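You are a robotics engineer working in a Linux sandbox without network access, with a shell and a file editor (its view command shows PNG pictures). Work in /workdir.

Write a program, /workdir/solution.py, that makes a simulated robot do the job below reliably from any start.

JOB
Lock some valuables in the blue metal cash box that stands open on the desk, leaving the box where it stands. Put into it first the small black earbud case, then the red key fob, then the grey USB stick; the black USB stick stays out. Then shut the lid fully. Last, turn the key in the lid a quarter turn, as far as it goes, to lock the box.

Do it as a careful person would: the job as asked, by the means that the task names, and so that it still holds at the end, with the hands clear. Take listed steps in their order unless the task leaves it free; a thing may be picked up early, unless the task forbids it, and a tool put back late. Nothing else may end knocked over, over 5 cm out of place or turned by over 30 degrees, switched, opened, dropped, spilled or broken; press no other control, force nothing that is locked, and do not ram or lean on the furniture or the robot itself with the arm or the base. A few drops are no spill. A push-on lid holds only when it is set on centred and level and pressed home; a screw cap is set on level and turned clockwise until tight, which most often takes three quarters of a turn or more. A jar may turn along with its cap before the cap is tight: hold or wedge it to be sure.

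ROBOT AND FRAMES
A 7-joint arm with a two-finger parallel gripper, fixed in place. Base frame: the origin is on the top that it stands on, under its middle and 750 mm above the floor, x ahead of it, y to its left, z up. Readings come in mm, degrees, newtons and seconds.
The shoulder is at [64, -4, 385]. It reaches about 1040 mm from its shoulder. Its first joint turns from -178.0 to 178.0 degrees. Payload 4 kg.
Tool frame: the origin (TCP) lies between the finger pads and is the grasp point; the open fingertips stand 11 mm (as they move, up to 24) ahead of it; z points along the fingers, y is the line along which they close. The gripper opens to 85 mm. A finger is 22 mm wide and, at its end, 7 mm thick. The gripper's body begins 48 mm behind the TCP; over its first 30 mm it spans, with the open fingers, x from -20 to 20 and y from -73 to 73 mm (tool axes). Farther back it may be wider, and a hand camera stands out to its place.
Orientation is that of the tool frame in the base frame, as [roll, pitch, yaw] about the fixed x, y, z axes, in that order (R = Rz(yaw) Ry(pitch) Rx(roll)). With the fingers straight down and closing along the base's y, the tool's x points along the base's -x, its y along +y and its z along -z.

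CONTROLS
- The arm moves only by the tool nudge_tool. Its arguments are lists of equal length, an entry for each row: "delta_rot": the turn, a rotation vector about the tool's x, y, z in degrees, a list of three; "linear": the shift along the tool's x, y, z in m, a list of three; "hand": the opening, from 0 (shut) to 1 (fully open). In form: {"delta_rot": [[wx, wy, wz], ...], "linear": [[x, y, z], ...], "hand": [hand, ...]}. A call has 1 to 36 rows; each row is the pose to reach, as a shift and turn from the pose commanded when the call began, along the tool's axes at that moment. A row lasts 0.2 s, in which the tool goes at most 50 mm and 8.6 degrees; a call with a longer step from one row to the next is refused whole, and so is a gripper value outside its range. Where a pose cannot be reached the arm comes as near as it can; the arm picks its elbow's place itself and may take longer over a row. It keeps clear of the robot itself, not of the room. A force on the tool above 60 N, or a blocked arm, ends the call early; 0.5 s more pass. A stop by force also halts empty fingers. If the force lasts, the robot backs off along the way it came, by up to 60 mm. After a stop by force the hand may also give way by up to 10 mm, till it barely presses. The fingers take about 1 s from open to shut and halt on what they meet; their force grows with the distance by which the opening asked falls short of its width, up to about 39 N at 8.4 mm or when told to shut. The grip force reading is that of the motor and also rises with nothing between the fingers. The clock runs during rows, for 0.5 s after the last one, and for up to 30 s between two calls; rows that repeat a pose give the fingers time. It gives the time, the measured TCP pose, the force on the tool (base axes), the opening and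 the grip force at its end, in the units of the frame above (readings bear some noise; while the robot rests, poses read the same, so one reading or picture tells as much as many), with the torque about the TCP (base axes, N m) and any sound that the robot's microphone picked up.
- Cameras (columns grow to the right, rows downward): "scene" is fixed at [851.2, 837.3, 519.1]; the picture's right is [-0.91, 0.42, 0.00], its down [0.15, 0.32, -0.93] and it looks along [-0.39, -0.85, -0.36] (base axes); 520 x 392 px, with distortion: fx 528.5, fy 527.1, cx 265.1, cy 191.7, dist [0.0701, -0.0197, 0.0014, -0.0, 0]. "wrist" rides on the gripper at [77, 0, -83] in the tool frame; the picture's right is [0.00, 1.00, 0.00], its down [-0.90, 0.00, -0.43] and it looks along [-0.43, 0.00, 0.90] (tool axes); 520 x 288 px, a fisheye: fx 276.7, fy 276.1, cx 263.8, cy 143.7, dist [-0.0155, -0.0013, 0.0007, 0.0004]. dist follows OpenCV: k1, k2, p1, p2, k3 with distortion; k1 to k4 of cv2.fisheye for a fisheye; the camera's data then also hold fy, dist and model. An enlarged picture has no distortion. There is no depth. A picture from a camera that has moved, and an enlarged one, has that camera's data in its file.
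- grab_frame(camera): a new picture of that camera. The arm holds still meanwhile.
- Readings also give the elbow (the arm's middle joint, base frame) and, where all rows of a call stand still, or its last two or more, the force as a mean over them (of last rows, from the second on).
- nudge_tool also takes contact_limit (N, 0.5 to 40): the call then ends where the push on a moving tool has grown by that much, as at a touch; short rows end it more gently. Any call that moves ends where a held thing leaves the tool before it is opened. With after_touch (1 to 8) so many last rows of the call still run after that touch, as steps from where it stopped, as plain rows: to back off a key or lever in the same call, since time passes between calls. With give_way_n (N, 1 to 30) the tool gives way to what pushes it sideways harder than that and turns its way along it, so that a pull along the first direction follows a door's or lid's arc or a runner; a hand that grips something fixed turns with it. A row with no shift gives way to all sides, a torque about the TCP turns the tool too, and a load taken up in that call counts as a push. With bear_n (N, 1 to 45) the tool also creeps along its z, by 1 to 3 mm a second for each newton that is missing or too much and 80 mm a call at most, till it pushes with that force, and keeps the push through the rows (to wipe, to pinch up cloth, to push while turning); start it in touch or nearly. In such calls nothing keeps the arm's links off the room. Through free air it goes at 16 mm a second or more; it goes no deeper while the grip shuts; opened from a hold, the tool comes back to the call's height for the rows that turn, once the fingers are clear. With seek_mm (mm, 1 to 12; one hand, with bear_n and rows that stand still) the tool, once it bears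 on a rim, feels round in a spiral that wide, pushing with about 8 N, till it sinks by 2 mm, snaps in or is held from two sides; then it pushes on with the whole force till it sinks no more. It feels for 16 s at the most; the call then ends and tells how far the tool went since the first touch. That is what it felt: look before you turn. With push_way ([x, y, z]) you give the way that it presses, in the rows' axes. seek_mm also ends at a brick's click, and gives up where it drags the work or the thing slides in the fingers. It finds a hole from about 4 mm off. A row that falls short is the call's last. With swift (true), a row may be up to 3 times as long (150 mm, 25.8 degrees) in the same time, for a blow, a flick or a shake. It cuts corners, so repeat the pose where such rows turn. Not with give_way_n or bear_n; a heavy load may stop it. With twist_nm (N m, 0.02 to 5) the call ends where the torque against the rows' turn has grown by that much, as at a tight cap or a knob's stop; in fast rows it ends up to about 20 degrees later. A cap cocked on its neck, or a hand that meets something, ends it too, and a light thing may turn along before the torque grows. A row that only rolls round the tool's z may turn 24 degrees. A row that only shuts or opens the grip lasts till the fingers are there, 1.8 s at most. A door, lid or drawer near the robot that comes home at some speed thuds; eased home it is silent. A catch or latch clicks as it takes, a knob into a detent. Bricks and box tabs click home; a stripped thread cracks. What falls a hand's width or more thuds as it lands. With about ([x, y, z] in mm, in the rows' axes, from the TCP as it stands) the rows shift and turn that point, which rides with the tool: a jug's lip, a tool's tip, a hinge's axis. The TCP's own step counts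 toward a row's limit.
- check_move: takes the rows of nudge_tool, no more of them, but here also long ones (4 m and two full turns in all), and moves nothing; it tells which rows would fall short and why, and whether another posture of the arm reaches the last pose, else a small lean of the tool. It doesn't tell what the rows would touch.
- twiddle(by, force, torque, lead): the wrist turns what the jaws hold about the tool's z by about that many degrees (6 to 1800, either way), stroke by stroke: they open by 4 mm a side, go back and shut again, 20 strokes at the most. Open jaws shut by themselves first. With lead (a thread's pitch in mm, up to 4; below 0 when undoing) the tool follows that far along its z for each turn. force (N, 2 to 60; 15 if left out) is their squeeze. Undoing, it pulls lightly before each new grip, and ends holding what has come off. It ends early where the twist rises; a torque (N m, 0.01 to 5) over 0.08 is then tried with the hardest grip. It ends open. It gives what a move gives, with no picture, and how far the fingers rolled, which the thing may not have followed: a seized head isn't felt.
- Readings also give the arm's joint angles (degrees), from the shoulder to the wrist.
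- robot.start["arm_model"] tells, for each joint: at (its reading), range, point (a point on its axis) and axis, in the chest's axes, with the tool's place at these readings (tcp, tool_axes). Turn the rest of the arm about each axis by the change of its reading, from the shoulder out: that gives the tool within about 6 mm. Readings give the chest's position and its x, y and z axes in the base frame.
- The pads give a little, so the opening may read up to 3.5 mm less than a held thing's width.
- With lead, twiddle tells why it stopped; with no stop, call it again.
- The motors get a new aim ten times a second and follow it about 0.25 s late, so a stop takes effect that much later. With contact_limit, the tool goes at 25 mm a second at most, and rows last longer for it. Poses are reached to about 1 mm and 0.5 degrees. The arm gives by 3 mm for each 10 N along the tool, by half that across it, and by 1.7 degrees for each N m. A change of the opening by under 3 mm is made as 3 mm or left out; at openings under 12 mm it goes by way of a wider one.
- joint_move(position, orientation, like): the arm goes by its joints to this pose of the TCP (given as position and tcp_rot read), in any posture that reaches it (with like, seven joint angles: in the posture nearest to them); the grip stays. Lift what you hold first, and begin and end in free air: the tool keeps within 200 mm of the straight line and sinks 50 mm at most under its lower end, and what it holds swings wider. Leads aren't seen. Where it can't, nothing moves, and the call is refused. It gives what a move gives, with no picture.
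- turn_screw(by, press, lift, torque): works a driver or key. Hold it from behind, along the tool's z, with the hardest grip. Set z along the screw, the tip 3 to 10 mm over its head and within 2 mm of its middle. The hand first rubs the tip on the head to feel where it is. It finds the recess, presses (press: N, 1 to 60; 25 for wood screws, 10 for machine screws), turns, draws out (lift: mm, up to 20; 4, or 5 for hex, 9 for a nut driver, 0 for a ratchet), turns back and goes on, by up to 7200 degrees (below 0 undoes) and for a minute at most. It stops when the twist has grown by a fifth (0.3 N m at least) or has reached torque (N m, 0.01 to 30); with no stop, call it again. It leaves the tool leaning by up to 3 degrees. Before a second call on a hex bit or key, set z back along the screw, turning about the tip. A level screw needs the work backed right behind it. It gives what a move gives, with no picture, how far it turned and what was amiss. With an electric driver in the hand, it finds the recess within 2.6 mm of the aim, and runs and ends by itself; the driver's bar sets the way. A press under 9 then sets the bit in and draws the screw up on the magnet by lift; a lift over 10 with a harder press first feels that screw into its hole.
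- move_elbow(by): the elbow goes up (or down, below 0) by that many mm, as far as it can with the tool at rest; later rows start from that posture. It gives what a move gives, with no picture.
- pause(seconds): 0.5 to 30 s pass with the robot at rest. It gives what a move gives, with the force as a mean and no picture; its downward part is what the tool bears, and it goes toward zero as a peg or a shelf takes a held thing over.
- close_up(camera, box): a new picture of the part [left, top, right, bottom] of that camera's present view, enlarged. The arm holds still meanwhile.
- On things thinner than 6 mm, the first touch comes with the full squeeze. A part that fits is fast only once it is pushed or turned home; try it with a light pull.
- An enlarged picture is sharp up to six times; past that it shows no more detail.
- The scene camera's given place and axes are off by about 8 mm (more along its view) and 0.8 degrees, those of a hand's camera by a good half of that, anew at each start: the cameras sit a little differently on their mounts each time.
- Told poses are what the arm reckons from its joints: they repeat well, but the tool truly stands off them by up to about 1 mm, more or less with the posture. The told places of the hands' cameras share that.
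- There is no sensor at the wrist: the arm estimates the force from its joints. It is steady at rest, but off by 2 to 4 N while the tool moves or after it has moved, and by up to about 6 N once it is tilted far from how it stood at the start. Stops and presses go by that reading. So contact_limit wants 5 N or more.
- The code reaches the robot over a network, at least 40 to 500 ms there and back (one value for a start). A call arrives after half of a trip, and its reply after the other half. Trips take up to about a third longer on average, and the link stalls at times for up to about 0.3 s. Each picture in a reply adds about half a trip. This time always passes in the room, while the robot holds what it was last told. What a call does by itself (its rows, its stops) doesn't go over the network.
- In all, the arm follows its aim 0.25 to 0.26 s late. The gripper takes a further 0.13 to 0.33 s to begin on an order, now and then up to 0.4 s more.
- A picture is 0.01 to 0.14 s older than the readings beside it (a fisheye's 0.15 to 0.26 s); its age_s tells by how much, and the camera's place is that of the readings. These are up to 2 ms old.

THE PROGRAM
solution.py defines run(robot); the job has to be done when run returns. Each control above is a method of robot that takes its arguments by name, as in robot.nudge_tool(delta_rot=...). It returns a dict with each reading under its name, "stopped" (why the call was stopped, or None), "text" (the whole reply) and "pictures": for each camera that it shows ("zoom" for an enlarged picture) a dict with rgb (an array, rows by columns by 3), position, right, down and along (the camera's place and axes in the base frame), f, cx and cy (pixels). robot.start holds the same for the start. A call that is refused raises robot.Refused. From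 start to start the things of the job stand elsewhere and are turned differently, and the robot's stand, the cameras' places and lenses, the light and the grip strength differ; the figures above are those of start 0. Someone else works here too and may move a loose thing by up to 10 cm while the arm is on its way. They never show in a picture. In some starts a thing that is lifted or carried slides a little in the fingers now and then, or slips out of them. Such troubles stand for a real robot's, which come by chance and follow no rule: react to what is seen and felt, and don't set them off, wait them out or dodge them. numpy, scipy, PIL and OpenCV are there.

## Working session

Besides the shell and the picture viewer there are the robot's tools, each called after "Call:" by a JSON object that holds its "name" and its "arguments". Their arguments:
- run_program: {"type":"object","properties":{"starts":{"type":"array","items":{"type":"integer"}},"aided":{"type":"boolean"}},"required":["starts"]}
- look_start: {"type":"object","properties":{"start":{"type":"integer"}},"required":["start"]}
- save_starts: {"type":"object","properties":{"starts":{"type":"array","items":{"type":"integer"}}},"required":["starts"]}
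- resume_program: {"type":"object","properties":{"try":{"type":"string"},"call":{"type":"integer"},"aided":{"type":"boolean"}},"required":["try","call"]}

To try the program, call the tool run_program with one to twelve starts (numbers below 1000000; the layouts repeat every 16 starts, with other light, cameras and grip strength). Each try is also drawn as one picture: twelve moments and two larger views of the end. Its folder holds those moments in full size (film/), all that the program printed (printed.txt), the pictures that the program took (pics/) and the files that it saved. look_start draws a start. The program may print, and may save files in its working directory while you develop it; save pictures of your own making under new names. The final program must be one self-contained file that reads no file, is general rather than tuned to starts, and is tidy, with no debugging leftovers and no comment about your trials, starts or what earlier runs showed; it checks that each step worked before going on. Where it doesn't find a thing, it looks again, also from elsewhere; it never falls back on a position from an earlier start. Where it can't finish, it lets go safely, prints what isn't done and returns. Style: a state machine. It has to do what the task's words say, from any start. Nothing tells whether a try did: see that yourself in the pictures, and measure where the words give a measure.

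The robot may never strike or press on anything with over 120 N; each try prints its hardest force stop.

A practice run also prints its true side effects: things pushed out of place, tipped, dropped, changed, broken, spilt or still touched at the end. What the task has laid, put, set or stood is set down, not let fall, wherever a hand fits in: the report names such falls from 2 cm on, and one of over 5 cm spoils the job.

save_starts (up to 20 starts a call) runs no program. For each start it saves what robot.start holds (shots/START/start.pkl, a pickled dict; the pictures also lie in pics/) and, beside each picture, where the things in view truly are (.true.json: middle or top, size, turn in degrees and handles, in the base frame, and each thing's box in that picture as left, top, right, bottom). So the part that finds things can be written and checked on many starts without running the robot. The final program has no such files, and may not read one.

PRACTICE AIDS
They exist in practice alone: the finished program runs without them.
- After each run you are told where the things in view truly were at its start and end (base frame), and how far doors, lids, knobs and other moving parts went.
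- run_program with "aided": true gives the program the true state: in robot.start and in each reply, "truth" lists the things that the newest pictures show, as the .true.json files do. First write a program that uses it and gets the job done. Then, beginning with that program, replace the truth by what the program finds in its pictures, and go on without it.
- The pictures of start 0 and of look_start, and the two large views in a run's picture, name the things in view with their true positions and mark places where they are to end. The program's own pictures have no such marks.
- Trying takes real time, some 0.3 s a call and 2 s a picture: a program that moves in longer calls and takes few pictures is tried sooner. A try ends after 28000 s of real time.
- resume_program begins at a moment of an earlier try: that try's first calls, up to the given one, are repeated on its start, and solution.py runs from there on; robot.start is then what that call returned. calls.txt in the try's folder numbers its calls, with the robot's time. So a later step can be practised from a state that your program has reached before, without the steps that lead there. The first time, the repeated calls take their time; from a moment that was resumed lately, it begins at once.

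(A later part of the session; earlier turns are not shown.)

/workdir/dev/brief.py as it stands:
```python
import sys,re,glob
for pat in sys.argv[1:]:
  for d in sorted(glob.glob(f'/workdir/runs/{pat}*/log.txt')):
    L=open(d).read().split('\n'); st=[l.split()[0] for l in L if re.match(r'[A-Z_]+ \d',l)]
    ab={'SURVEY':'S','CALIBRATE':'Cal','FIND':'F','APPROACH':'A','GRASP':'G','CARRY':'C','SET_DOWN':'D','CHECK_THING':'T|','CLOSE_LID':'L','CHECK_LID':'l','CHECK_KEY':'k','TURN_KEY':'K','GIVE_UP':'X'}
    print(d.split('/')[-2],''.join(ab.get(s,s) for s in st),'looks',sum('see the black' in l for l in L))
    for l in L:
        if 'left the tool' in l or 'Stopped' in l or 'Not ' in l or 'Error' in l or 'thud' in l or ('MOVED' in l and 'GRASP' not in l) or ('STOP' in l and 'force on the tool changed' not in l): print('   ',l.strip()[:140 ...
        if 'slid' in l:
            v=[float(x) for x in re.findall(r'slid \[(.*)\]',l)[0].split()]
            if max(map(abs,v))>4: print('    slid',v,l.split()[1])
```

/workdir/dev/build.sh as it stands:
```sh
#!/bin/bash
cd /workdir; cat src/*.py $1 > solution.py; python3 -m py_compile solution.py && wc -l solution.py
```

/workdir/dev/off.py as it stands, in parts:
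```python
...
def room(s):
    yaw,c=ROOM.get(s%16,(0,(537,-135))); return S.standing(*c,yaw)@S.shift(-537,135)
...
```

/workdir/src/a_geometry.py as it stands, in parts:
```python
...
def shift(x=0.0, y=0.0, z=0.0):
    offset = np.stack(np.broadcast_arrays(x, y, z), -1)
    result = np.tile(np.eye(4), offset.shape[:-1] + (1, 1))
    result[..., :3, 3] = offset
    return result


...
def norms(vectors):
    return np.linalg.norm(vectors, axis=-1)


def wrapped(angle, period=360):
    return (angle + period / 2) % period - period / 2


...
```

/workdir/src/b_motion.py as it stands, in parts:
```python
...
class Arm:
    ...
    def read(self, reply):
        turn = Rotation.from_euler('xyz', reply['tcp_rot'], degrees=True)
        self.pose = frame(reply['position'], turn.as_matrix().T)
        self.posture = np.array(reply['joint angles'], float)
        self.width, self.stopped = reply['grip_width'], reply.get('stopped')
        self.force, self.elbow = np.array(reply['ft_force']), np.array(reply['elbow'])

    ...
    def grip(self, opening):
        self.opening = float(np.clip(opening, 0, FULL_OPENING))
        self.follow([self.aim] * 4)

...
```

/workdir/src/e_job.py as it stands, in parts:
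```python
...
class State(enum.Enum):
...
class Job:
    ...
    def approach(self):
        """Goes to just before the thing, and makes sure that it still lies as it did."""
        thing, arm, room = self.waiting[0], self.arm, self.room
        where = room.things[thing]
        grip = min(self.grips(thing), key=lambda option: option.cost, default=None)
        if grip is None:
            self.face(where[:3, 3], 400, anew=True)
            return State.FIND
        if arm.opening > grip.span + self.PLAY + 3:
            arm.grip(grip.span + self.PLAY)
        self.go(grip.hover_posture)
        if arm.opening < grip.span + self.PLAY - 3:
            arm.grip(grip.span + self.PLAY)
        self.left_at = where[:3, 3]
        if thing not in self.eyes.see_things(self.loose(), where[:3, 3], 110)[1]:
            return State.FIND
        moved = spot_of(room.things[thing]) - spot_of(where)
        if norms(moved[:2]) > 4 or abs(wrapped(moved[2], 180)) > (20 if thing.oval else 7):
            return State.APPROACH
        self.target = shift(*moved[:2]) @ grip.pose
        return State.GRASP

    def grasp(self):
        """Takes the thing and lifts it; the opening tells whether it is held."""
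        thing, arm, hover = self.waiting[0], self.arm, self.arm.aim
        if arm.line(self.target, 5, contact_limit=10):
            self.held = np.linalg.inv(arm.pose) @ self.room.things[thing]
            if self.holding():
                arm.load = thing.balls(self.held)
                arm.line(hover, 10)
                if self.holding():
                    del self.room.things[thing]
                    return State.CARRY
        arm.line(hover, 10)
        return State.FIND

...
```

Call:
{"name": "run_program", "arguments": {"starts": [6,17,5,10,11,12], "aided": true}}

```text
start 6: the program ran to its end; ended at 374 s after 145 calls; force stops 0; side effects: none; picture: runs/022_start6/film.png
truly, at the start (base frame, mm): earbud case middle [555.0, 121.0, 13.0], turned 164.0 degrees; cash box middle [374.0, 118.0, 30.0], turned 165.0 degrees; key fob middle [731.0, 121.0, 6.0], turned 2.0 degrees; USB stick middle [180.0, -222.0, 4.0], turned 180.0 degrees; cash box lid middle [350.0, 26.0, 138.0], turned to 100.0 degrees (shut 0.0, open 100.0); cash box key middle [344.0, 3.0, 178.0], turned to 90.0 degrees (shut 0.0, open 90.0); monitor middle [537.0, -135.0, 211.0], turned 180.0 degrees; monitor power point switch middle [690.0, -337.0, 202.0], turned to 8.0 degrees (shut -8.0, open 8.0); coin middle [446.0, 87.0, 6.0], turned 169.0 degrees
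truly, at the end (base frame, mm): cash box middle [375.0, 120.0, 30.0], turned 168.0 degrees; cash box lid middle [375.0, 122.0, 65.0], turned to -0.0 degrees (shut 0.0, open 100.0); cash box key middle [384.0, 164.0, 82.0], turned to 0.0 degrees (shut 0.0, open 90.0); desk drawer key middle [255.0, 203.0, -78.0], turned to 0.0 degrees (shut 0.0, open 90.0); monitor middle [537.0, -135.0, 211.0], turned 180.0 degrees
truly, parts that move: cash box lid turns from 0 (shut) to 100 (open) degrees: 100 at the start, -0 to 100 on the way, -0 at the end; cash box key turns from 0 (shut) to 90 (open) degrees: 90 at the start, -0 to 90 on the way, 0 at the end; monitor power point switch turns from -8 (shut) to 8 (open) degrees: 8 at the start, 8 to 8 on the way, 8 at the end; desk drawer key turns from 0 (shut) to 90 (open) degrees: 0 at the start, 0 to 0 on the way, 0 at the end; desk drawer slides from 0 (shut) to 320 (open) mm: 0 at the start, 0 to 0 on the way, 0 at the end
The three things are in the box, its lid is shut and its key is turned.

start 17: the program ran to its end; ended at 379 s after 148 calls; force stops 0; side effects: none; picture: runs/022_start17/film.png
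truly, at the start (base frame, mm): earbud case middle [703.0, 10.0, 13.0], turned 90.0 degrees; cash box middle [391.0, 88.0, 30.0], turned 169.0 degrees; key fob middle [615.0, 161.0, 6.0], turned 86.0 degrees; USB stick middle [180.0, -222.0, 4.0], turned 180.0 degrees; cash box lid middle [372.0, -5.0, 138.0], turned to 100.0 degrees (shut 0.0, open 100.0); cash box key middle [368.0, -28.0, 178.0], turned to 90.0 degrees (shut 0.0, open 90.0); monitor middle [537.0, -135.0, 211.0], turned 180.0 degrees; coin middle [464.0, 61.0, 6.0], turned 173.0 degrees; coin middle [419.0, 68.0, 5.0], turned 171.0 degrees; coin middle [374.0, 80.0, 5.0], turned 165.0 degrees
truly, at the end (base frame, mm): cash box middle [392.0, 89.0, 30.0], turned 171.0 degrees; cash box lid middle [393.0, 91.0, 65.0], turned to -0.0 degrees (shut 0.0, open 100.0); cash box key middle [400.0, 133.0, 82.0], turned to -0.0 degrees (shut 0.0, open 90.0); monitor middle [537.0, -135.0, 211.0], turned 180.0 degrees
truly, parts that move: cash box lid turns from 0 (shut) to 100 (open) degrees: 100 at the start, -0 to 100 on the way, -0 at the end; cash box key turns from 0 (shut) to 90 (open) degrees: 90 at the start, -0 to 90 on the way, -0 at the end; desk drawer slides from 0 (shut) to 320 (open) mm: 0 at the start, 0 to 0 on the way, 0 at the end
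The three things are in the box, its lid is shut and its key is turned.

start 5: the program ran to its end; ended at 339 s after 145 calls; force stops 0; side effects: none; picture: runs/022_start5/film.png
truly, at the start (base frame, mm): earbud case middle [744.0, 32.0, 13.0], turned -161.0 degrees; cash box middle [384.0, 85.0, 30.0], turned -81.0 degrees; key fob middle [615.0, 120.0, 6.0], turned -138.0 degrees; USB stick middle [180.0, -222.0, 4.0], turned 180.0 degrees; cash box lid middle [478.0, 99.0, 138.0], turned to 100.0 degrees (shut 0.0, open 100.0); cash box key middle [501.0, 103.0, 178.0], turned to 90.0 degrees (shut 0.0, open 90.0); monitor middle [537.0, -135.0, 211.0], turned 180.0 degrees; coin middle [384.0, 163.0, 6.0], turned -77.0 degrees; coin middle [393.0, 118.0, 5.0], turned -79.0 degrees
truly, at the end (base frame, mm): cash box middle [389.0, 95.0, 30.0], turned -78.0 degrees; cash box lid middle [387.0, 95.0, 65.0], turned to -0.0 degrees (shut 0.0, open 100.0); cash box key middle [345.0, 86.0, 82.0], turned to 0.0 degrees (shut 0.0, open 90.0); monitor middle [537.0, -135.0, 211.0], turned 180.0 degrees; desk drawer key middle [255.0, 203.0, -78.0], turned to 0.0 degrees (shut 0.0, open 90.0); USB stick middle [220.0, -222.0, 4.0], turned 180.0 degrees; desk drawer middle [126.0, 39.0, -113.0], slid to 0.0 (shut 0.0, open 320.0); monitor cord middle [652.0, -242.0, 57.0]
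truly, parts that move: cash box lid turns from 0 (shut) to 100 (open) degrees: 100 at the start, -0 to 100 on the way, -0 at the end; cash box key turns from 0 (shut) to 90 (open) degrees: 90 at the start, -0 to 90 on the way, 0 at the end; desk drawer key turns from 0 (shut) to 90 (open) degrees: 0 at the start, 0 to 0 on the way, 0 at the end; desk drawer slides from 0 (shut) to 320 (open) mm: 0 at the start, 0 to 0 on the way, 0 at the end
The three things are in the box, its lid is shut and its key is turned.

start 10: the program ran to its end; ended at 403 s after 167 calls; force stops 0; side effects: none; picture: runs/022_start10/film.png
truly, at the start (base frame, mm): earbud case middle [771.0, -1.0, 13.0], turned -172.0 degrees; cash box middle [396.0, 102.0, 30.0], turned 79.0 degrees; key fob middle [640.0, 38.0, 6.0], turned 126.0 degrees; USB stick middle [180.0, -222.0, 4.0], turned 180.0 degrees; cash box lid middle [303.0, 120.0, 138.0], turned to 100.0 degrees (shut 0.0, open 100.0); cash box key middle [280.0, 124.0, 178.0], turned to 90.0 degrees (shut 0.0, open 90.0); monitor middle [537.0, -135.0, 211.0], turned 180.0 degrees; coin middle [431.0, 17.0, 6.0], turned 75.0 degrees; coin middle [437.0, 56.0, 5.0], turned 83.0 degrees
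truly, at the end (base frame, mm): cash box middle [396.0, 101.0, 30.0], turned 80.0 degrees; cash box lid middle [398.0, 100.0, 65.0], turned to -0.0 degrees (shut 0.0, open 100.0); cash box key middle [441.0, 93.0, 82.0], turned to -0.0 degrees (shut 0.0, open 90.0); monitor middle [537.0, -135.0, 211.0], turned 180.0 degrees; monitor cord middle [652.0, -242.0, 57.0]; desk drawer key middle [255.0, 203.0, -78.0], turned to 0.0 degrees (shut 0.0, open 90.0); USB stick middle [220.0, -222.0, 4.0], turned 180.0 degrees
truly, parts that move: cash box lid turns from 0 (shut) to 100 (open) degrees: 100 at the start, -0 to 100 on the way, -0 at the end; cash box key turns from 0 (shut) to 90 (open) degrees: 90 at the start, -0 to 90 on the way, -0 at the end; desk drawer key turns from 0 (shut) to 90 (open) degrees: 0 at the start, 0 to 0 on the way, 0 at the end; desk drawer slides from 0 (shut) to 320 (open) mm: 0 at the start, 0 to 0 on the way, 0 at the end
The three things are in the box, its lid is shut and its key is turned.

start 11: the program ran to its end; ended at 341 s after 146 calls; force stops 0; side effects: none; picture: runs/022_start11/film.png
truly, at the start (base frame, mm): earbud case middle [270.0, -829.0, 13.0], turned 13.0 degrees; cash box middle [200.0, -303.0, 30.0], turned 19.0 degrees; key fob middle [262.0, -552.0, 6.0], turned 151.0 degrees; USB stick middle [-122.0, -180.0, 4.0], turned 90.0 degrees; cash box lid middle [169.0, -213.0, 138.0], turned to 100.0 degrees (shut 0.0, open 100.0); monitor middle [-35.0, -537.0, 211.0], turned 90.0 degrees; coin middle [144.0, -375.0, 6.0], turned 15.0 degrees; coin middle [181.0, -361.0, 5.0], turned 23.0 degrees
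truly, at the end (base frame, mm): cash box middle [200.0, -305.0, 30.0], turned 21.0 degrees; cash box lid middle [200.0, -306.0, 65.0], turned to -0.0 degrees (shut 0.0, open 100.0); cash box key middle [215.0, -347.0, 82.0], turned to 0.0 degrees (shut 0.0, open 90.0); monitor middle [-35.0, -537.0, 211.0], turned 90.0 degrees; desk drawer key middle [303.0, -255.0, -78.0], turned to 0.0 degrees (shut 0.0, open 90.0); USB stick middle [-122.0, -220.0, 4.0], turned 90.0 degrees; desk drawer middle [139.0, -126.0, -113.0], slid to 0.0 (shut 0.0, open 320.0); monitor cord middle [-141.0, -653.0, 57.0]
truly, parts that move: cash box lid turns from 0 (shut) to 100 (open) degrees: 100 at the start, -0 to 100 on the way, -0 at the end; cash box key turns from 0 (shut) to 90 (open) degrees: 90 at the start, -0 to 90 on the way, 0 at the end; desk drawer key turns from 0 (shut) to 90 (open) degrees: 0 at the start, 0 to 0 on the way, 0 at the end; desk drawer slides from 0 (shut) to 320 (open) mm: 0 at the start, 0 to 0 on the way, 0 at the end; monitor power point switch turns from -8 (shut) to 8 (open) degrees: 8 at the start, 8 to 8 on the way, 8 at the end
The three things are in the box, its lid is shut and its key is turned.

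start 12: the program ran to its end; ended at 400 s after 161 calls; force stops 0; side effects: none; picture: runs/022_start12/film.png
truly, at the start (base frame, mm): earbud case middle [700.0, 9.0, 13.0], turned -140.0 degrees; cash box middle [422.0, 79.0, 30.0], turned 13.0 degrees; key fob middle [795.0, 16.0, 6.0], turned 56.0 degrees; USB stick middle [130.0, -222.0, 4.0], turned 180.0 degrees; cash box lid middle [400.0, 171.0, 138.0], turned to 100.0 degrees (shut 0.0, open 100.0); cash box key middle [395.0, 194.0, 178.0], turned to 90.0 degrees (shut 0.0, open 90.0); monitor middle [487.0, -135.0, 211.0], turned 180.0 degrees; coin middle [475.0, 103.0, 6.0], turned 17.0 degrees; coin middle [434.0, 93.0, 5.0], turned 9.0 degrees; coin middle [492.0, 50.0, 5.0], turned 9.0 degrees; coin middle [444.0, 42.0, 5.0], turned 17.0 degrees; coin middle [388.0, 85.0, 5.0], turned 16.0 degrees; coin middle [397.0, 23.0, 5.0], turned 18.0 degrees; coin middle [345.0, 72.0, 6.0], turned 17.0 degrees; coin middle [359.0, 12.0, 6.0], turned 9.0 degrees
truly, at the end (base frame, mm): cash box middle [421.0, 77.0, 30.0], turned 15.0 degrees; cash box lid middle [421.0, 75.0, 65.0], turned to -0.0 degrees (shut 0.0, open 100.0); cash box key middle [432.0, 34.0, 82.0], turned to 0.0 degrees (shut 0.0, open 90.0); monitor middle [487.0, -135.0, 211.0], turned 180.0 degrees; monitor cord middle [602.0, -242.0, 57.0]; USB stick middle [170.0, -222.0, 4.0], turned 180.0 degrees; desk drawer key middle [205.0, 203.0, -78.0], turned to 0.0 degrees (shut 0.0, open 90.0); PIN note middle [860.0, 120.0, 1.0], its own corners [[883.0, 155.0, 0.0], [825.0, 143.0, 0.0], [837.0, 84.0, 0.0], [896.0, 97.0, 0.0]], 100% lying open
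truly, parts that move: cash box lid turns from 0 (shut) to 100 (open) degrees: 100 at the start, -0 to 100 on the way, -0 at the end; cash box key turns from 0 (shut) to 90 (open) degrees: 90 at the start, -0 to 90 on the way, 0 at the end; desk drawer key turns from 0 (shut) to 90 (open) degrees: 0 at the start, 0 to 0 on the way, 0 at the end; desk drawer slides from 0 (shut) to 320 (open) mm: 0 at the start, 0 to 0 on the way, 0 at the end
The three things are in the box, its lid is shut and its key is turned.
```

```bash
cd /workdir && python3 dev/brief.py 022; cat runs/022_start5/log.txt | cut -c1-190 | tail -45
```

```text
022_start10 SCalFAAAAAAGCDT|FAGCFAGCDT|FAGCDT|LlkKlk looks 2
    STOP 76 joint_move [603.0, 67.7, 111.4] [-0.4, 0.2, -1.3] 0.0 the held thing left the tool; the commanded pose is now the  thud
022_start11 SCalFAAGCDT|FAGCDT|FAGCDT|LlkKlk looks 2
022_start12 SCalFAAGFAGCDT|FAGCDT|FAGCDT|LlkKlk looks 2
022_start17 SCalFAGCDT|FAGCDT|FAGCDT|LlkKlk looks 2
    STOP 122 nudge_tool [408.1, 179.1, 81.7] [1.8, -4.0, 5.5] 50.0 None thud
022_start5 SCalFAAGCDT|FAGCDT|FAGCDT|LlkKlk looks 2
    MOVED earbud case [389.0, 32.0, 19.0] [396.0, 37.0, 19.0] 8 CLOSE_LID 119
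    MOVED cash box [384.0, 85.0, 30.0] [390.0, 90.0, 30.0] 0 CLOSE_LID 119
    MOVED key fob [374.0, 141.0, 12.0] [378.0, 146.0, 12.0] 10 CLOSE_LID 119
    MOVED USB stick [346.0, 89.0, 9.0] [352.0, 93.0, 9.0] 90 CLOSE_LID 119
    STOP 122 nudge_tool [294.6, 74.8, 86.4] [0.8, 0.0, -1.4] 64.3 None thud
022_start6 SCalFAGCDT|FAGCDT|FAGCDT|LlkKlk looks 2
     at [ 180.7 -230.8  100.4] [ -30.   46.   50.  138.  -72.   37. -129.] 18.0 [1.2, 1.0, -0.7]
     at [ 180.7 -230.8  100.4] [ -30.   46.   50.  138.  -72.   37. -129.] 18.0 [1.1, 0.9, -0.7]
CARRY 94 217.7 [ 181. -231.  100.] [ -30.   46.   50.  138.  -72.   37. -129.] w 18.0 cpu 39
     via [ 130. -226.  120.] 18.0 222.0
     via [ 167. -172.  176.] 18.0 224.4
     via [ 156. -146.  222.] 18.0 226.7
     via [169. -27. 249.] 18.0 228.3
     via [194.  18. 233.] 18.0 230.5
     via [194. 100. 223.] 18.0 232.7
     via [290.  80. 171.] 18.0 235.8
     via [345.  88. 110.] 18.0 239.0
   fit 2 [383.3  85.9 -81.6  99.9] 0.131 ('err', array([-1. , -0.6, -0.6]))
SET_DOWN 104 239.0 [345.  88. 110.] [ 17.  35.  -1. 139.  43.   2. -53.] w 18.0 cpu 41 slid [-1.3 -0.6 -0.1] 90
   STOP 106 nudge_tool [346.0, 88.0, 32.2] [-0.9, 0.8, 0.3] 18.0 stopped in row 8: the force on the tool changed by as much a None
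CHECK_THING 108 250.5 [344.  88. 111.] [ 18.  34.   0. 140.  41.   1. -50.] w 27.6 cpu 41
   fit 2 [383.   86.2 -81.6  99.9] 0.177 ('err', array([-1.3, -0.8, -0.6]))
   see the grey USB stick 0.57 [ 345.    90.2 -174. ] ('err', array([ 0.8, -1.3, -3. ]))
   see the grey USB stick 0.57 [ 345.    90.2 -174. ] ('err', array([ 0.8, -1.3, -3. ]))
   see the earbud case 0.56 [386.   32.2 126. ] ('err', array([-1.1, -1.7,  9. ]))
   see the key fob 0.55 [369.  144.2 102. ] ('err', array([3.8, 4.5, 4. ]))
CLOSE_LID 113 256.1 [337. 114. 222.] [ 35.  14.   1. 135.  25.  28. -87.] w 85.2 cpu 43 lid 100.0 key 90.0 [384.0, 85.0, 30.0] -81.0
   MOVED earbud case [389.0, 32.0, 19.0] [396.0, 37.0, 19.0] 8 CLOSE_LID 119
   MOVED cash box [384.0, 85.0, 30.0] [390.0, 90.0, 30.0] 0 CLOSE_LID 119
   MOVED key fob [374.0, 141.0, 12.0] [378.0, 146.0, 12.0] 10 CLOSE_LID 119
   MOVED USB stick [346.0, 89.0, 9.0] [352.0, 93.0, 9.0] 90 CLOSE_LID 119
     row 119 [291.9, 73.1, 96.9] [-0.7, -2.9, 2.0] [-0.31, 0.0, -0.23] 49.9
     row 120 [291.1, 73.6, 81.9] [-2.3, 0.7, 0.2] [-0.03, 0.15, 0.08] 49.9
   STOP 122 nudge_tool [294.6, 74.8, 86.4] [0.8, 0.0, -1.4] 64.3 None thud
CHECK_LID 123 289.2 [294.  80. 147.] [ 28.  26.   4. 142.  12.  14. -27.] w 64.3 cpu 44 lid -0.0 key 90.0 [391.0, 91.0, 30.0] -80.0
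   fit 2 [389.6  91.6 -80.5  -0.3] 0.073 ('err', array([-0.8, -1.3, -0.5]))
   fit 2 [390.   91.9 -80.4  -0. ] 0.080 ('err', array([-1.1, -0.8, -0.4]))
   fit 2 [387.1  90.2 -80.8  20.3] 0.020 ('err', array([ 0.1, -4. , -0.8]))
   fit 2 [387.7  88.3 -80.9 100.3] 0.032 ('err', array([ 2.1, -3.7, -0.9]))
CHECK_KEY 127 295.8 [336. 114. 233.] [ 36.  12.   2. 134.  23.  30. -85.] w 85.2 cpu 45 lid -0.0 key 90.0 [391.0, 91.0, 30.0] -80.0
   see the key 0.36 [347.1  83.9  12. ] 
TURN_KEY 129 299.6 [312. 127. 216.] [  42.   16.    1.  134.   24.   33. -113.] w 85.2 cpu 46 lid -0.0 key 90.0 [391.0, 91.0, 30.0] -80.0
     row 135 [345.9, 83.8, 100.9] [-0.9, -3.5, 10.4] [0.37, -0.03, -0.62] 3.1
CHECK_LID 138 327.9 [346.  84. 171.] [ -7.  28. -31. 131.  31.  28.  53.] w 24.8 cpu 46 lid -0.0 key 0.0 [389.0, 95.0, 30.0] -78.0
   fit 2 [388.3  95.8 -78.3  -0. ] 0.094 ('err', array([-0.9, -0.5, -0.3]))
   fit 2 [388.5  95.9 -78.4   0.2] 0.094 ('err', array([-1. , -0.3, -0.4]))
   fit 2 [386.9  94.8 -79.6  20.3] 0.022 ('err', array([-0.2, -2.1, -1.6]))
   fit 2 [386.7  94.8 -79.3  99.5] 0.032 ('err', array([-0.3, -2.3, -1.3]))
CHECK_KEY 143 335.3 [383.  38. 232.] [ -7.  18.  -1. 126. -21.  38. 105.] w 85.2 cpu 47 lid -0.0 key 0.0 [389.0, 95.0, 30.0] -78.0
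   see the key 0.50 [344.9  85.8 102. ] 
The three things are in the box, its lid is shut and its key is turned.
```

View /workdir/runs/022_start5/film.png

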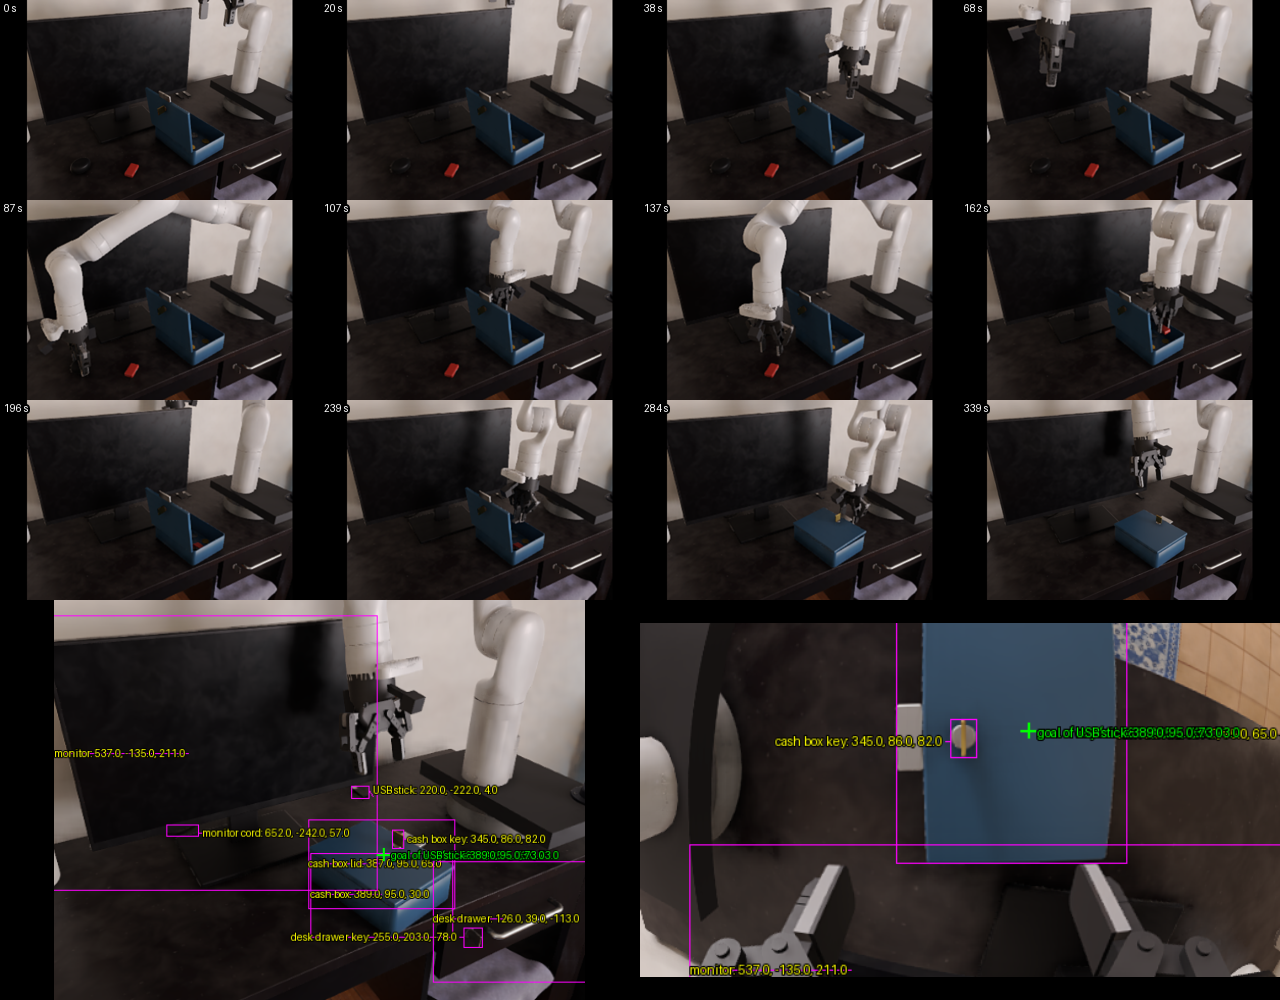

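```bash
cd /workdir && sed -n 14,75p runs/022_start10/log.txt | cut -c1-170; echo; sed -n 14,50p runs/022_start12/log.txt | cut -c1-170
```

```text
   fit 6 [437.6 -62.3  -0.3] 0.010 
   guess [('earbu', array([770.1,   2.7, 168. ])), ('key f', array([642.6,  37.7, 126. ])), ('grey ', array([ 177.6, -222.3,  -90. ]))]
FIND 27 55.9 [422.  55. 222.] [ -2.  27.  -1. 112. -15.  48. 130.] w 85.2 cpu 16
   see the earbud case 0.65 [771.6  -0.2   6. ] ('err', array([-0.7, -0.7, -2. ]))
   see the key fob 0.78 [639.7  39.8 126. ] ('err', array([ 1.6, -0.8,  0. ]))
   clutter [(420, -204, 588, -96), (516, -72, 588, 0)]
APPROACH 31 80.6 [731.  37. 302.] [  8.  49.   1.  52.   9.  71. -51.] w 85.2 cpu 20
   see the earbud case 0.58 [772.6  -5.2   6. ] ('err', array([-1. ,  4.4, -2. ]))
APPROACH 34 90.7 [764.  -1.  99.] [-1. 68. -0. 46. -0. 60.  6.] w 62.4 cpu 22
   see the earbud case 0.59 [771.6  -0.2   6. ] ('err', array([-0.7, -0.7, -2. ]))
APPROACH 36 94.1 [765.  -1. 100.] [ 2. 68.  2. 46.  2. 60.  4.] w 62.4 cpu 24
   see the earbud case 0.57 [771.6  -5.2   6. ] ('err', array([ 0. ,  4.3, -2. ]))
APPROACH 38 97.5 [764.  -1.  99.] [-1. 68. -0. 46. -0. 60.  7.] w 62.4 cpu 26
   see the earbud case 0.59 [766.6  -3.2  12. ] ('err', array([4.7, 1.6, 4. ]))
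APPROACH 40 100.9 [764.  -1. 101.] [ 2. 68.  2. 47.  2. 60.  4.] w 62.4 cpu 28
   see the earbud case 0.63 [771.6  -1.2   6. ] ('err', array([-0.5,  0.3, -2. ]))
APPROACH 42 104.8 [766.   2.  99.] [ 2. 73.  1. 35.  3. 71. 10.] w 62.4 cpu 30
   see the earbud case 0.58 [773.6  -0.2  12. ] ('err', array([-2.6, -0.4,  4. ]))
GRASP 45 110.6 [772.  -2.  99.] [  6.  76.  28.  30. -28.  77.  14.] w 62.4 cpu 32
   MOVED earbud case [771.0, -1.0, 13.0] [768.0, -2.0, 87.0] 0 GRASP 48
CARRY 49 122.6 [771.  -1.  98.] [  6.  76.  27.  30. -27.  76.  14.] w 47.6 cpu 32
     via [777. 115.  72.] 47.6 125.6
     via [712. 113. 107.] 47.6 128.3
     via [586. 128. 144.] 47.6 130.9
     via [385.  47. 108.] 47.6 134.5
   fit 2 [396.  102.2  79.1 100.4] 0.100 ('err', array([0.2, 0. , 0.1]))
SET_DOWN 55 134.5 [385.  47. 108.] [   9.   37.    1.  129.   -3.   14. -112.] w 47.6 cpu 33 slid [-3.   0.2  0.6] 0
   STOP 57 nudge_tool [384.8, 47.1, 30.2] [-2.5, 1.0, 0.0] 47.6 stopped in row 9: the force on the tool changed by as much a None
CHECK_THING 59 145.7 [385.  47. 108.] [  10.   37.    2.  129.   -5.   14. -110.] w 58.0 cpu 33
   fit 2 [396.1 101.9  79.  100.3] 0.164 ('err', array([-0.1, -0.1,  0. ]))
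   see the earbud case 0.64 [389.1  48.9  72. ] ('err', array([ 0.1, -1.1, -4. ]))
FIND 65 152.4 [428. 145. 222.] [  28.   33.    2.  100.    6.   58. -156.] w 85.2 cpu 34
   see the key fob 0.84 [639.7  38.3 126. ] ('err', array([0.4, 0.1, 0. ]))
APPROACH 68 160.4 [605.  78. 302.] [ 15.  33.   1.  82.  13.  59. -67.] w 85.2 cpu 37
   see the key fob 0.81 [639.7  39.3 126. ] ('err', array([ 1.2, -0.5,  0. ]))
GRASP 71 168.5 [639.  38.  99.] [  3.  56.  -1.  76.   1.  48. -58.] w 42.4 cpu 39
   MOVED key fob [640.0, 38.0, 6.0] [641.0, 38.0, 81.0] 0 GRASP 74
CARRY 75 180.2 [640.  39.  99.] [  4.  56.  -0.  76.   0.  48. -58.] w 28.1 cpu 39
     via [603.  68. 111.] 0.0 184.2
   STOP 76 joint_move [603.0, 67.7, 111.4] [-0.4, 0.2, -1.3] 0.0 the held thing left the tool; the commanded pose is now the  thud
FIND 77 185.8 [603.  67. 111.] [  9.  50.   2.  88.   1.  40. -23.] w 0.0 cpu 40
   see the key fob 0.85 [609.3  62.9 162. ] ('err', array([ 1.2, -1.6,  0. ]))
APPROACH 80 192.7 [573. 110. 302.] [ 20.  31.   1.  85.  14.  60. -80.] w 85.2 cpu 44
   see the key fob 0.88 [609.3  61.9 162. ] ('err', array([ 0.9, -0.6,  0. ]))
GRASP 83 202.9 [609.  63. 100.] [  6.  53.  -0.  83.   0.  43. -24.] w 42.0 cpu 45
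   MOVED key fob [610.0, 62.0, 6.0] [610.0, 63.0, 81.0] 0 GRASP 86
CARRY 87 214.4 [609.  63. 100.] [  6.  53.  -0.  83.  -0.  43. -24.] w 28.1 cpu 45
     via [501.  87. 127.] 28.1 219.8
     via [407. 157. 110.] 28.1 222.5
   fit 2 [394.9 101.9  78.9  99.7] 0.110 ('err', array([-0.3,  1. , -0.1]))
SET_DOWN 91 222.5 [407. 157. 110.] [  25.   39.    2.  120.   -3.   21. -122.] w 28.1 cpu 47 slid [-0.1  0.4  0.5] 0
   STOP 93 nudge_tool [407.0, 156.9, 31.3] [-2.1, -0.4, -0.3] 28.1 stopped in row 9: the force on the tool changed by as much a None
CHECK_THING 95 233.7 [406. 158. 109.] [  26.   39.    3.  120.   -6.   21. -120.] w 38.0 cpu 47
   fit 2 [396.1 101.9  79.  100.3] 0.169 ('err', array([-0.1, -0.1, -0. ]))
   see the key fob 0.55 [410.1 159.9  78. ] ('err', array([ 4.2, -1.3, -1. ]))
   see the earbud case 0.67 [388.1  48.9  78. ] ('err', array([-0.1, -0.1,  2. ]))
FIND 100 239.3 [423. 147. 222.] [  29.   32.    2.  102.    7.   58. -152.] w 85.2 cpu 48
   see the grey USB stick 0.70 [ 180.5 -222.3  -90. ] ('err', array([0.3, 0.5, 0. ]))
   see the black USB stick 0.71 [ 220.5 -222.3  -90. ] ('err', array([0.3, 0.5, 0. ]))
APPROACH 105 251.3 [ 227. -206.  302.] [ -38.    7.    1.  122.   13.   59. -130.] w 85.2 cpu 50
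   see the grey USB stick 0.65 [ 180.5 -222.3  -90. ] ('err', array([0.3, 0.5, 0. ]))
   see the black USB stick 0.56 [ 220.5 -221.3  -90. ] ('err', array([-0.7,  0.5,  0. ]))

   fit 6 [394.6 -61.6  -0.1] 0.007 
   guess [('earbu', array([694.6,   5.9,  24. ])), ('key f', array([797.1,  15.9,  54. ])), ('grey ', array([ 127.1, -224.1,  -90. ]))]
FIND 24 51.9 [371.  60. 223.] [ 10.  12.   2. 138. -10.  18.  21.] w 85.2 cpu 17
   see the earbud case 0.71 [702.   10.4  36. ] ('err', array([-2.4,  0.3, -4. ]))
   see the key fob 0.79 [796.8  16.3  54. ] ('err', array([ 1.3, -1.4, -2. ]))
   clutter [(420, -252, 588, -96), (516, -96, 588, 0)]
APPROACH 27 69.1 [645.  23. 302.] [  5.  34.   1.  80.   6.  54. -27.] w 85.2 cpu 21
   see the earbud case 0.62 [698.    6.4  30. ] ('err', array([  3.2,   0.7, -10. ]))
   see the key fob 0.73 [796.   15.4  54. ] ('err', array([ 0. , -1.2, -2. ]))
APPROACH 30 80.0 [702.  10.  98.] [ 0. 63. -1. 59.  1. 58. 34.] w 62.4 cpu 23
   see the earbud case 0.66 [701.    8.4  36. ] ('err', array([-0.4,  1.1, -4. ]))
   see the key fob 0.74 [796.   15.4  54. ] ('err', array([ 0. , -1.2, -2. ]))
GRASP 32 83.8 [698.   6.  98.] [ 0. 63.  0. 60.  0. 57. 30.] w 62.4 cpu 26
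   MOVED earbud case [700.0, 9.0, 13.0] [724.0, -74.0, 13.0] 0 GRASP 33
FIND 35 94.1 [698.   6.  98.] [ 0. 63. -0. 60.  0. 57. 29.] w 0.0 cpu 26
   see the earbud case 0.68 [723.2 -74.6  42. ] ('err', array([1., 0., 5.]))
   see the key fob 0.80 [795.8  15.8  54. ] ('err', array([ 0.3, -0.8, -2. ]))
   clutter [(420, -252, 588, -96)]
APPROACH 39 104.5 [683.  58. 302.] [ 13.  46.   3.  56.  11.  75. -84.] w 85.2 cpu 29
   see the earbud case 0.66 [724.2 -71.6  48. ] ('err', array([-1.6, -1.8, 11. ]))
   see the key fob 0.59 [798.2  19.4  54. ] ('err', array([ 4.6, -0.8, -2. ]))
GRASP 43 119.3 [736. -33.  91.] [ 9. 88.  0.  8. 26. 97. 63.] w 66.5 cpu 30
   MOVED earbud case [723.0, -74.0, 13.0] [734.0, -41.0, 77.0] 0 GRASP 46
CARRY 47 130.3 [737. -33.  90.] [ 9. 89.  1.  8. 26. 97. 63.] w 52.8 cpu 30
     via [676.  19. 109.] 52.8 133.8
     via [560.  67. 142.] 52.8 136.3
     via [372.  72. 110.] 52.8 138.5
   fit 2 [421.8  78.5  13.  100. ] 0.102 ('err', array([-0.3, -0.4,  0. ]))
SET_DOWN 52 138.5 [372.  72. 110.] [  6.  50.   0. 102.  -8.  57.  -8.] w 52.8 cpu 31 slid [-2.4 -0.1  1.8] 0
   STOP 54 nudge_tool [371.9, 72.1, 32.7] [-0.6, -0.7, 0.8] 52.8 stopped in row 9: the force on the tool changed by as much a None
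CHECK_THING 56 149.2 [372.  72. 110.] [  6.  50.   0. 102.  -8.  58.  -8.] w 63.1 cpu 31
   fit 2 [421.8  78.7  13.2 100.1] 0.157 ('err', array([-0.3, -0.2,  0.2]))
   see the earbud case 0.72 [361.8  72.7 138. ] ('err', array([0.7, 1.1, 1. ]))
FIND 63 162.0 [469.  53. 222.] [  1.  34.  -2.  98.  -6.  60. 153.] w 85.2 cpu 32
   see the key fob 0.82 [795.3  16.4  54. ] ('err', array([ 0.5,  0. , -2. ]))
   clutter [(408, -252, 588, -96)]
APPROACH 67 175.4 [752.  44. 302.] [  7.  50.   2.  48.   6.  71. -36.] w 85.2 cpu 35
```

```bash
cd /workdir && python3 - <<'E'
p='src/e_job.py'; s=open(p).read()
old=s[s.index("        if norms(moved[:2]) > 4 or abs(wrapped"):s.index("    def grasp(self)")]
new='''        most_shift, most_turn = (8, 20) if thing.oval else (4, 7)
        if norms(moved[:2]) > most_shift or abs(wrapped(moved[2], 180)) > most_turn:
            return State.APPROACH
        room.things[thing], self.target = shift(*moved[:2] / 2) @ np.array([where, grip.pose])
        return State.GRASP

'''
s=s.replace(old,new)
open(p,'w').write(s)
E
dev/build.sh dev/wrap2.py
```

```text
1427 solution.py
```

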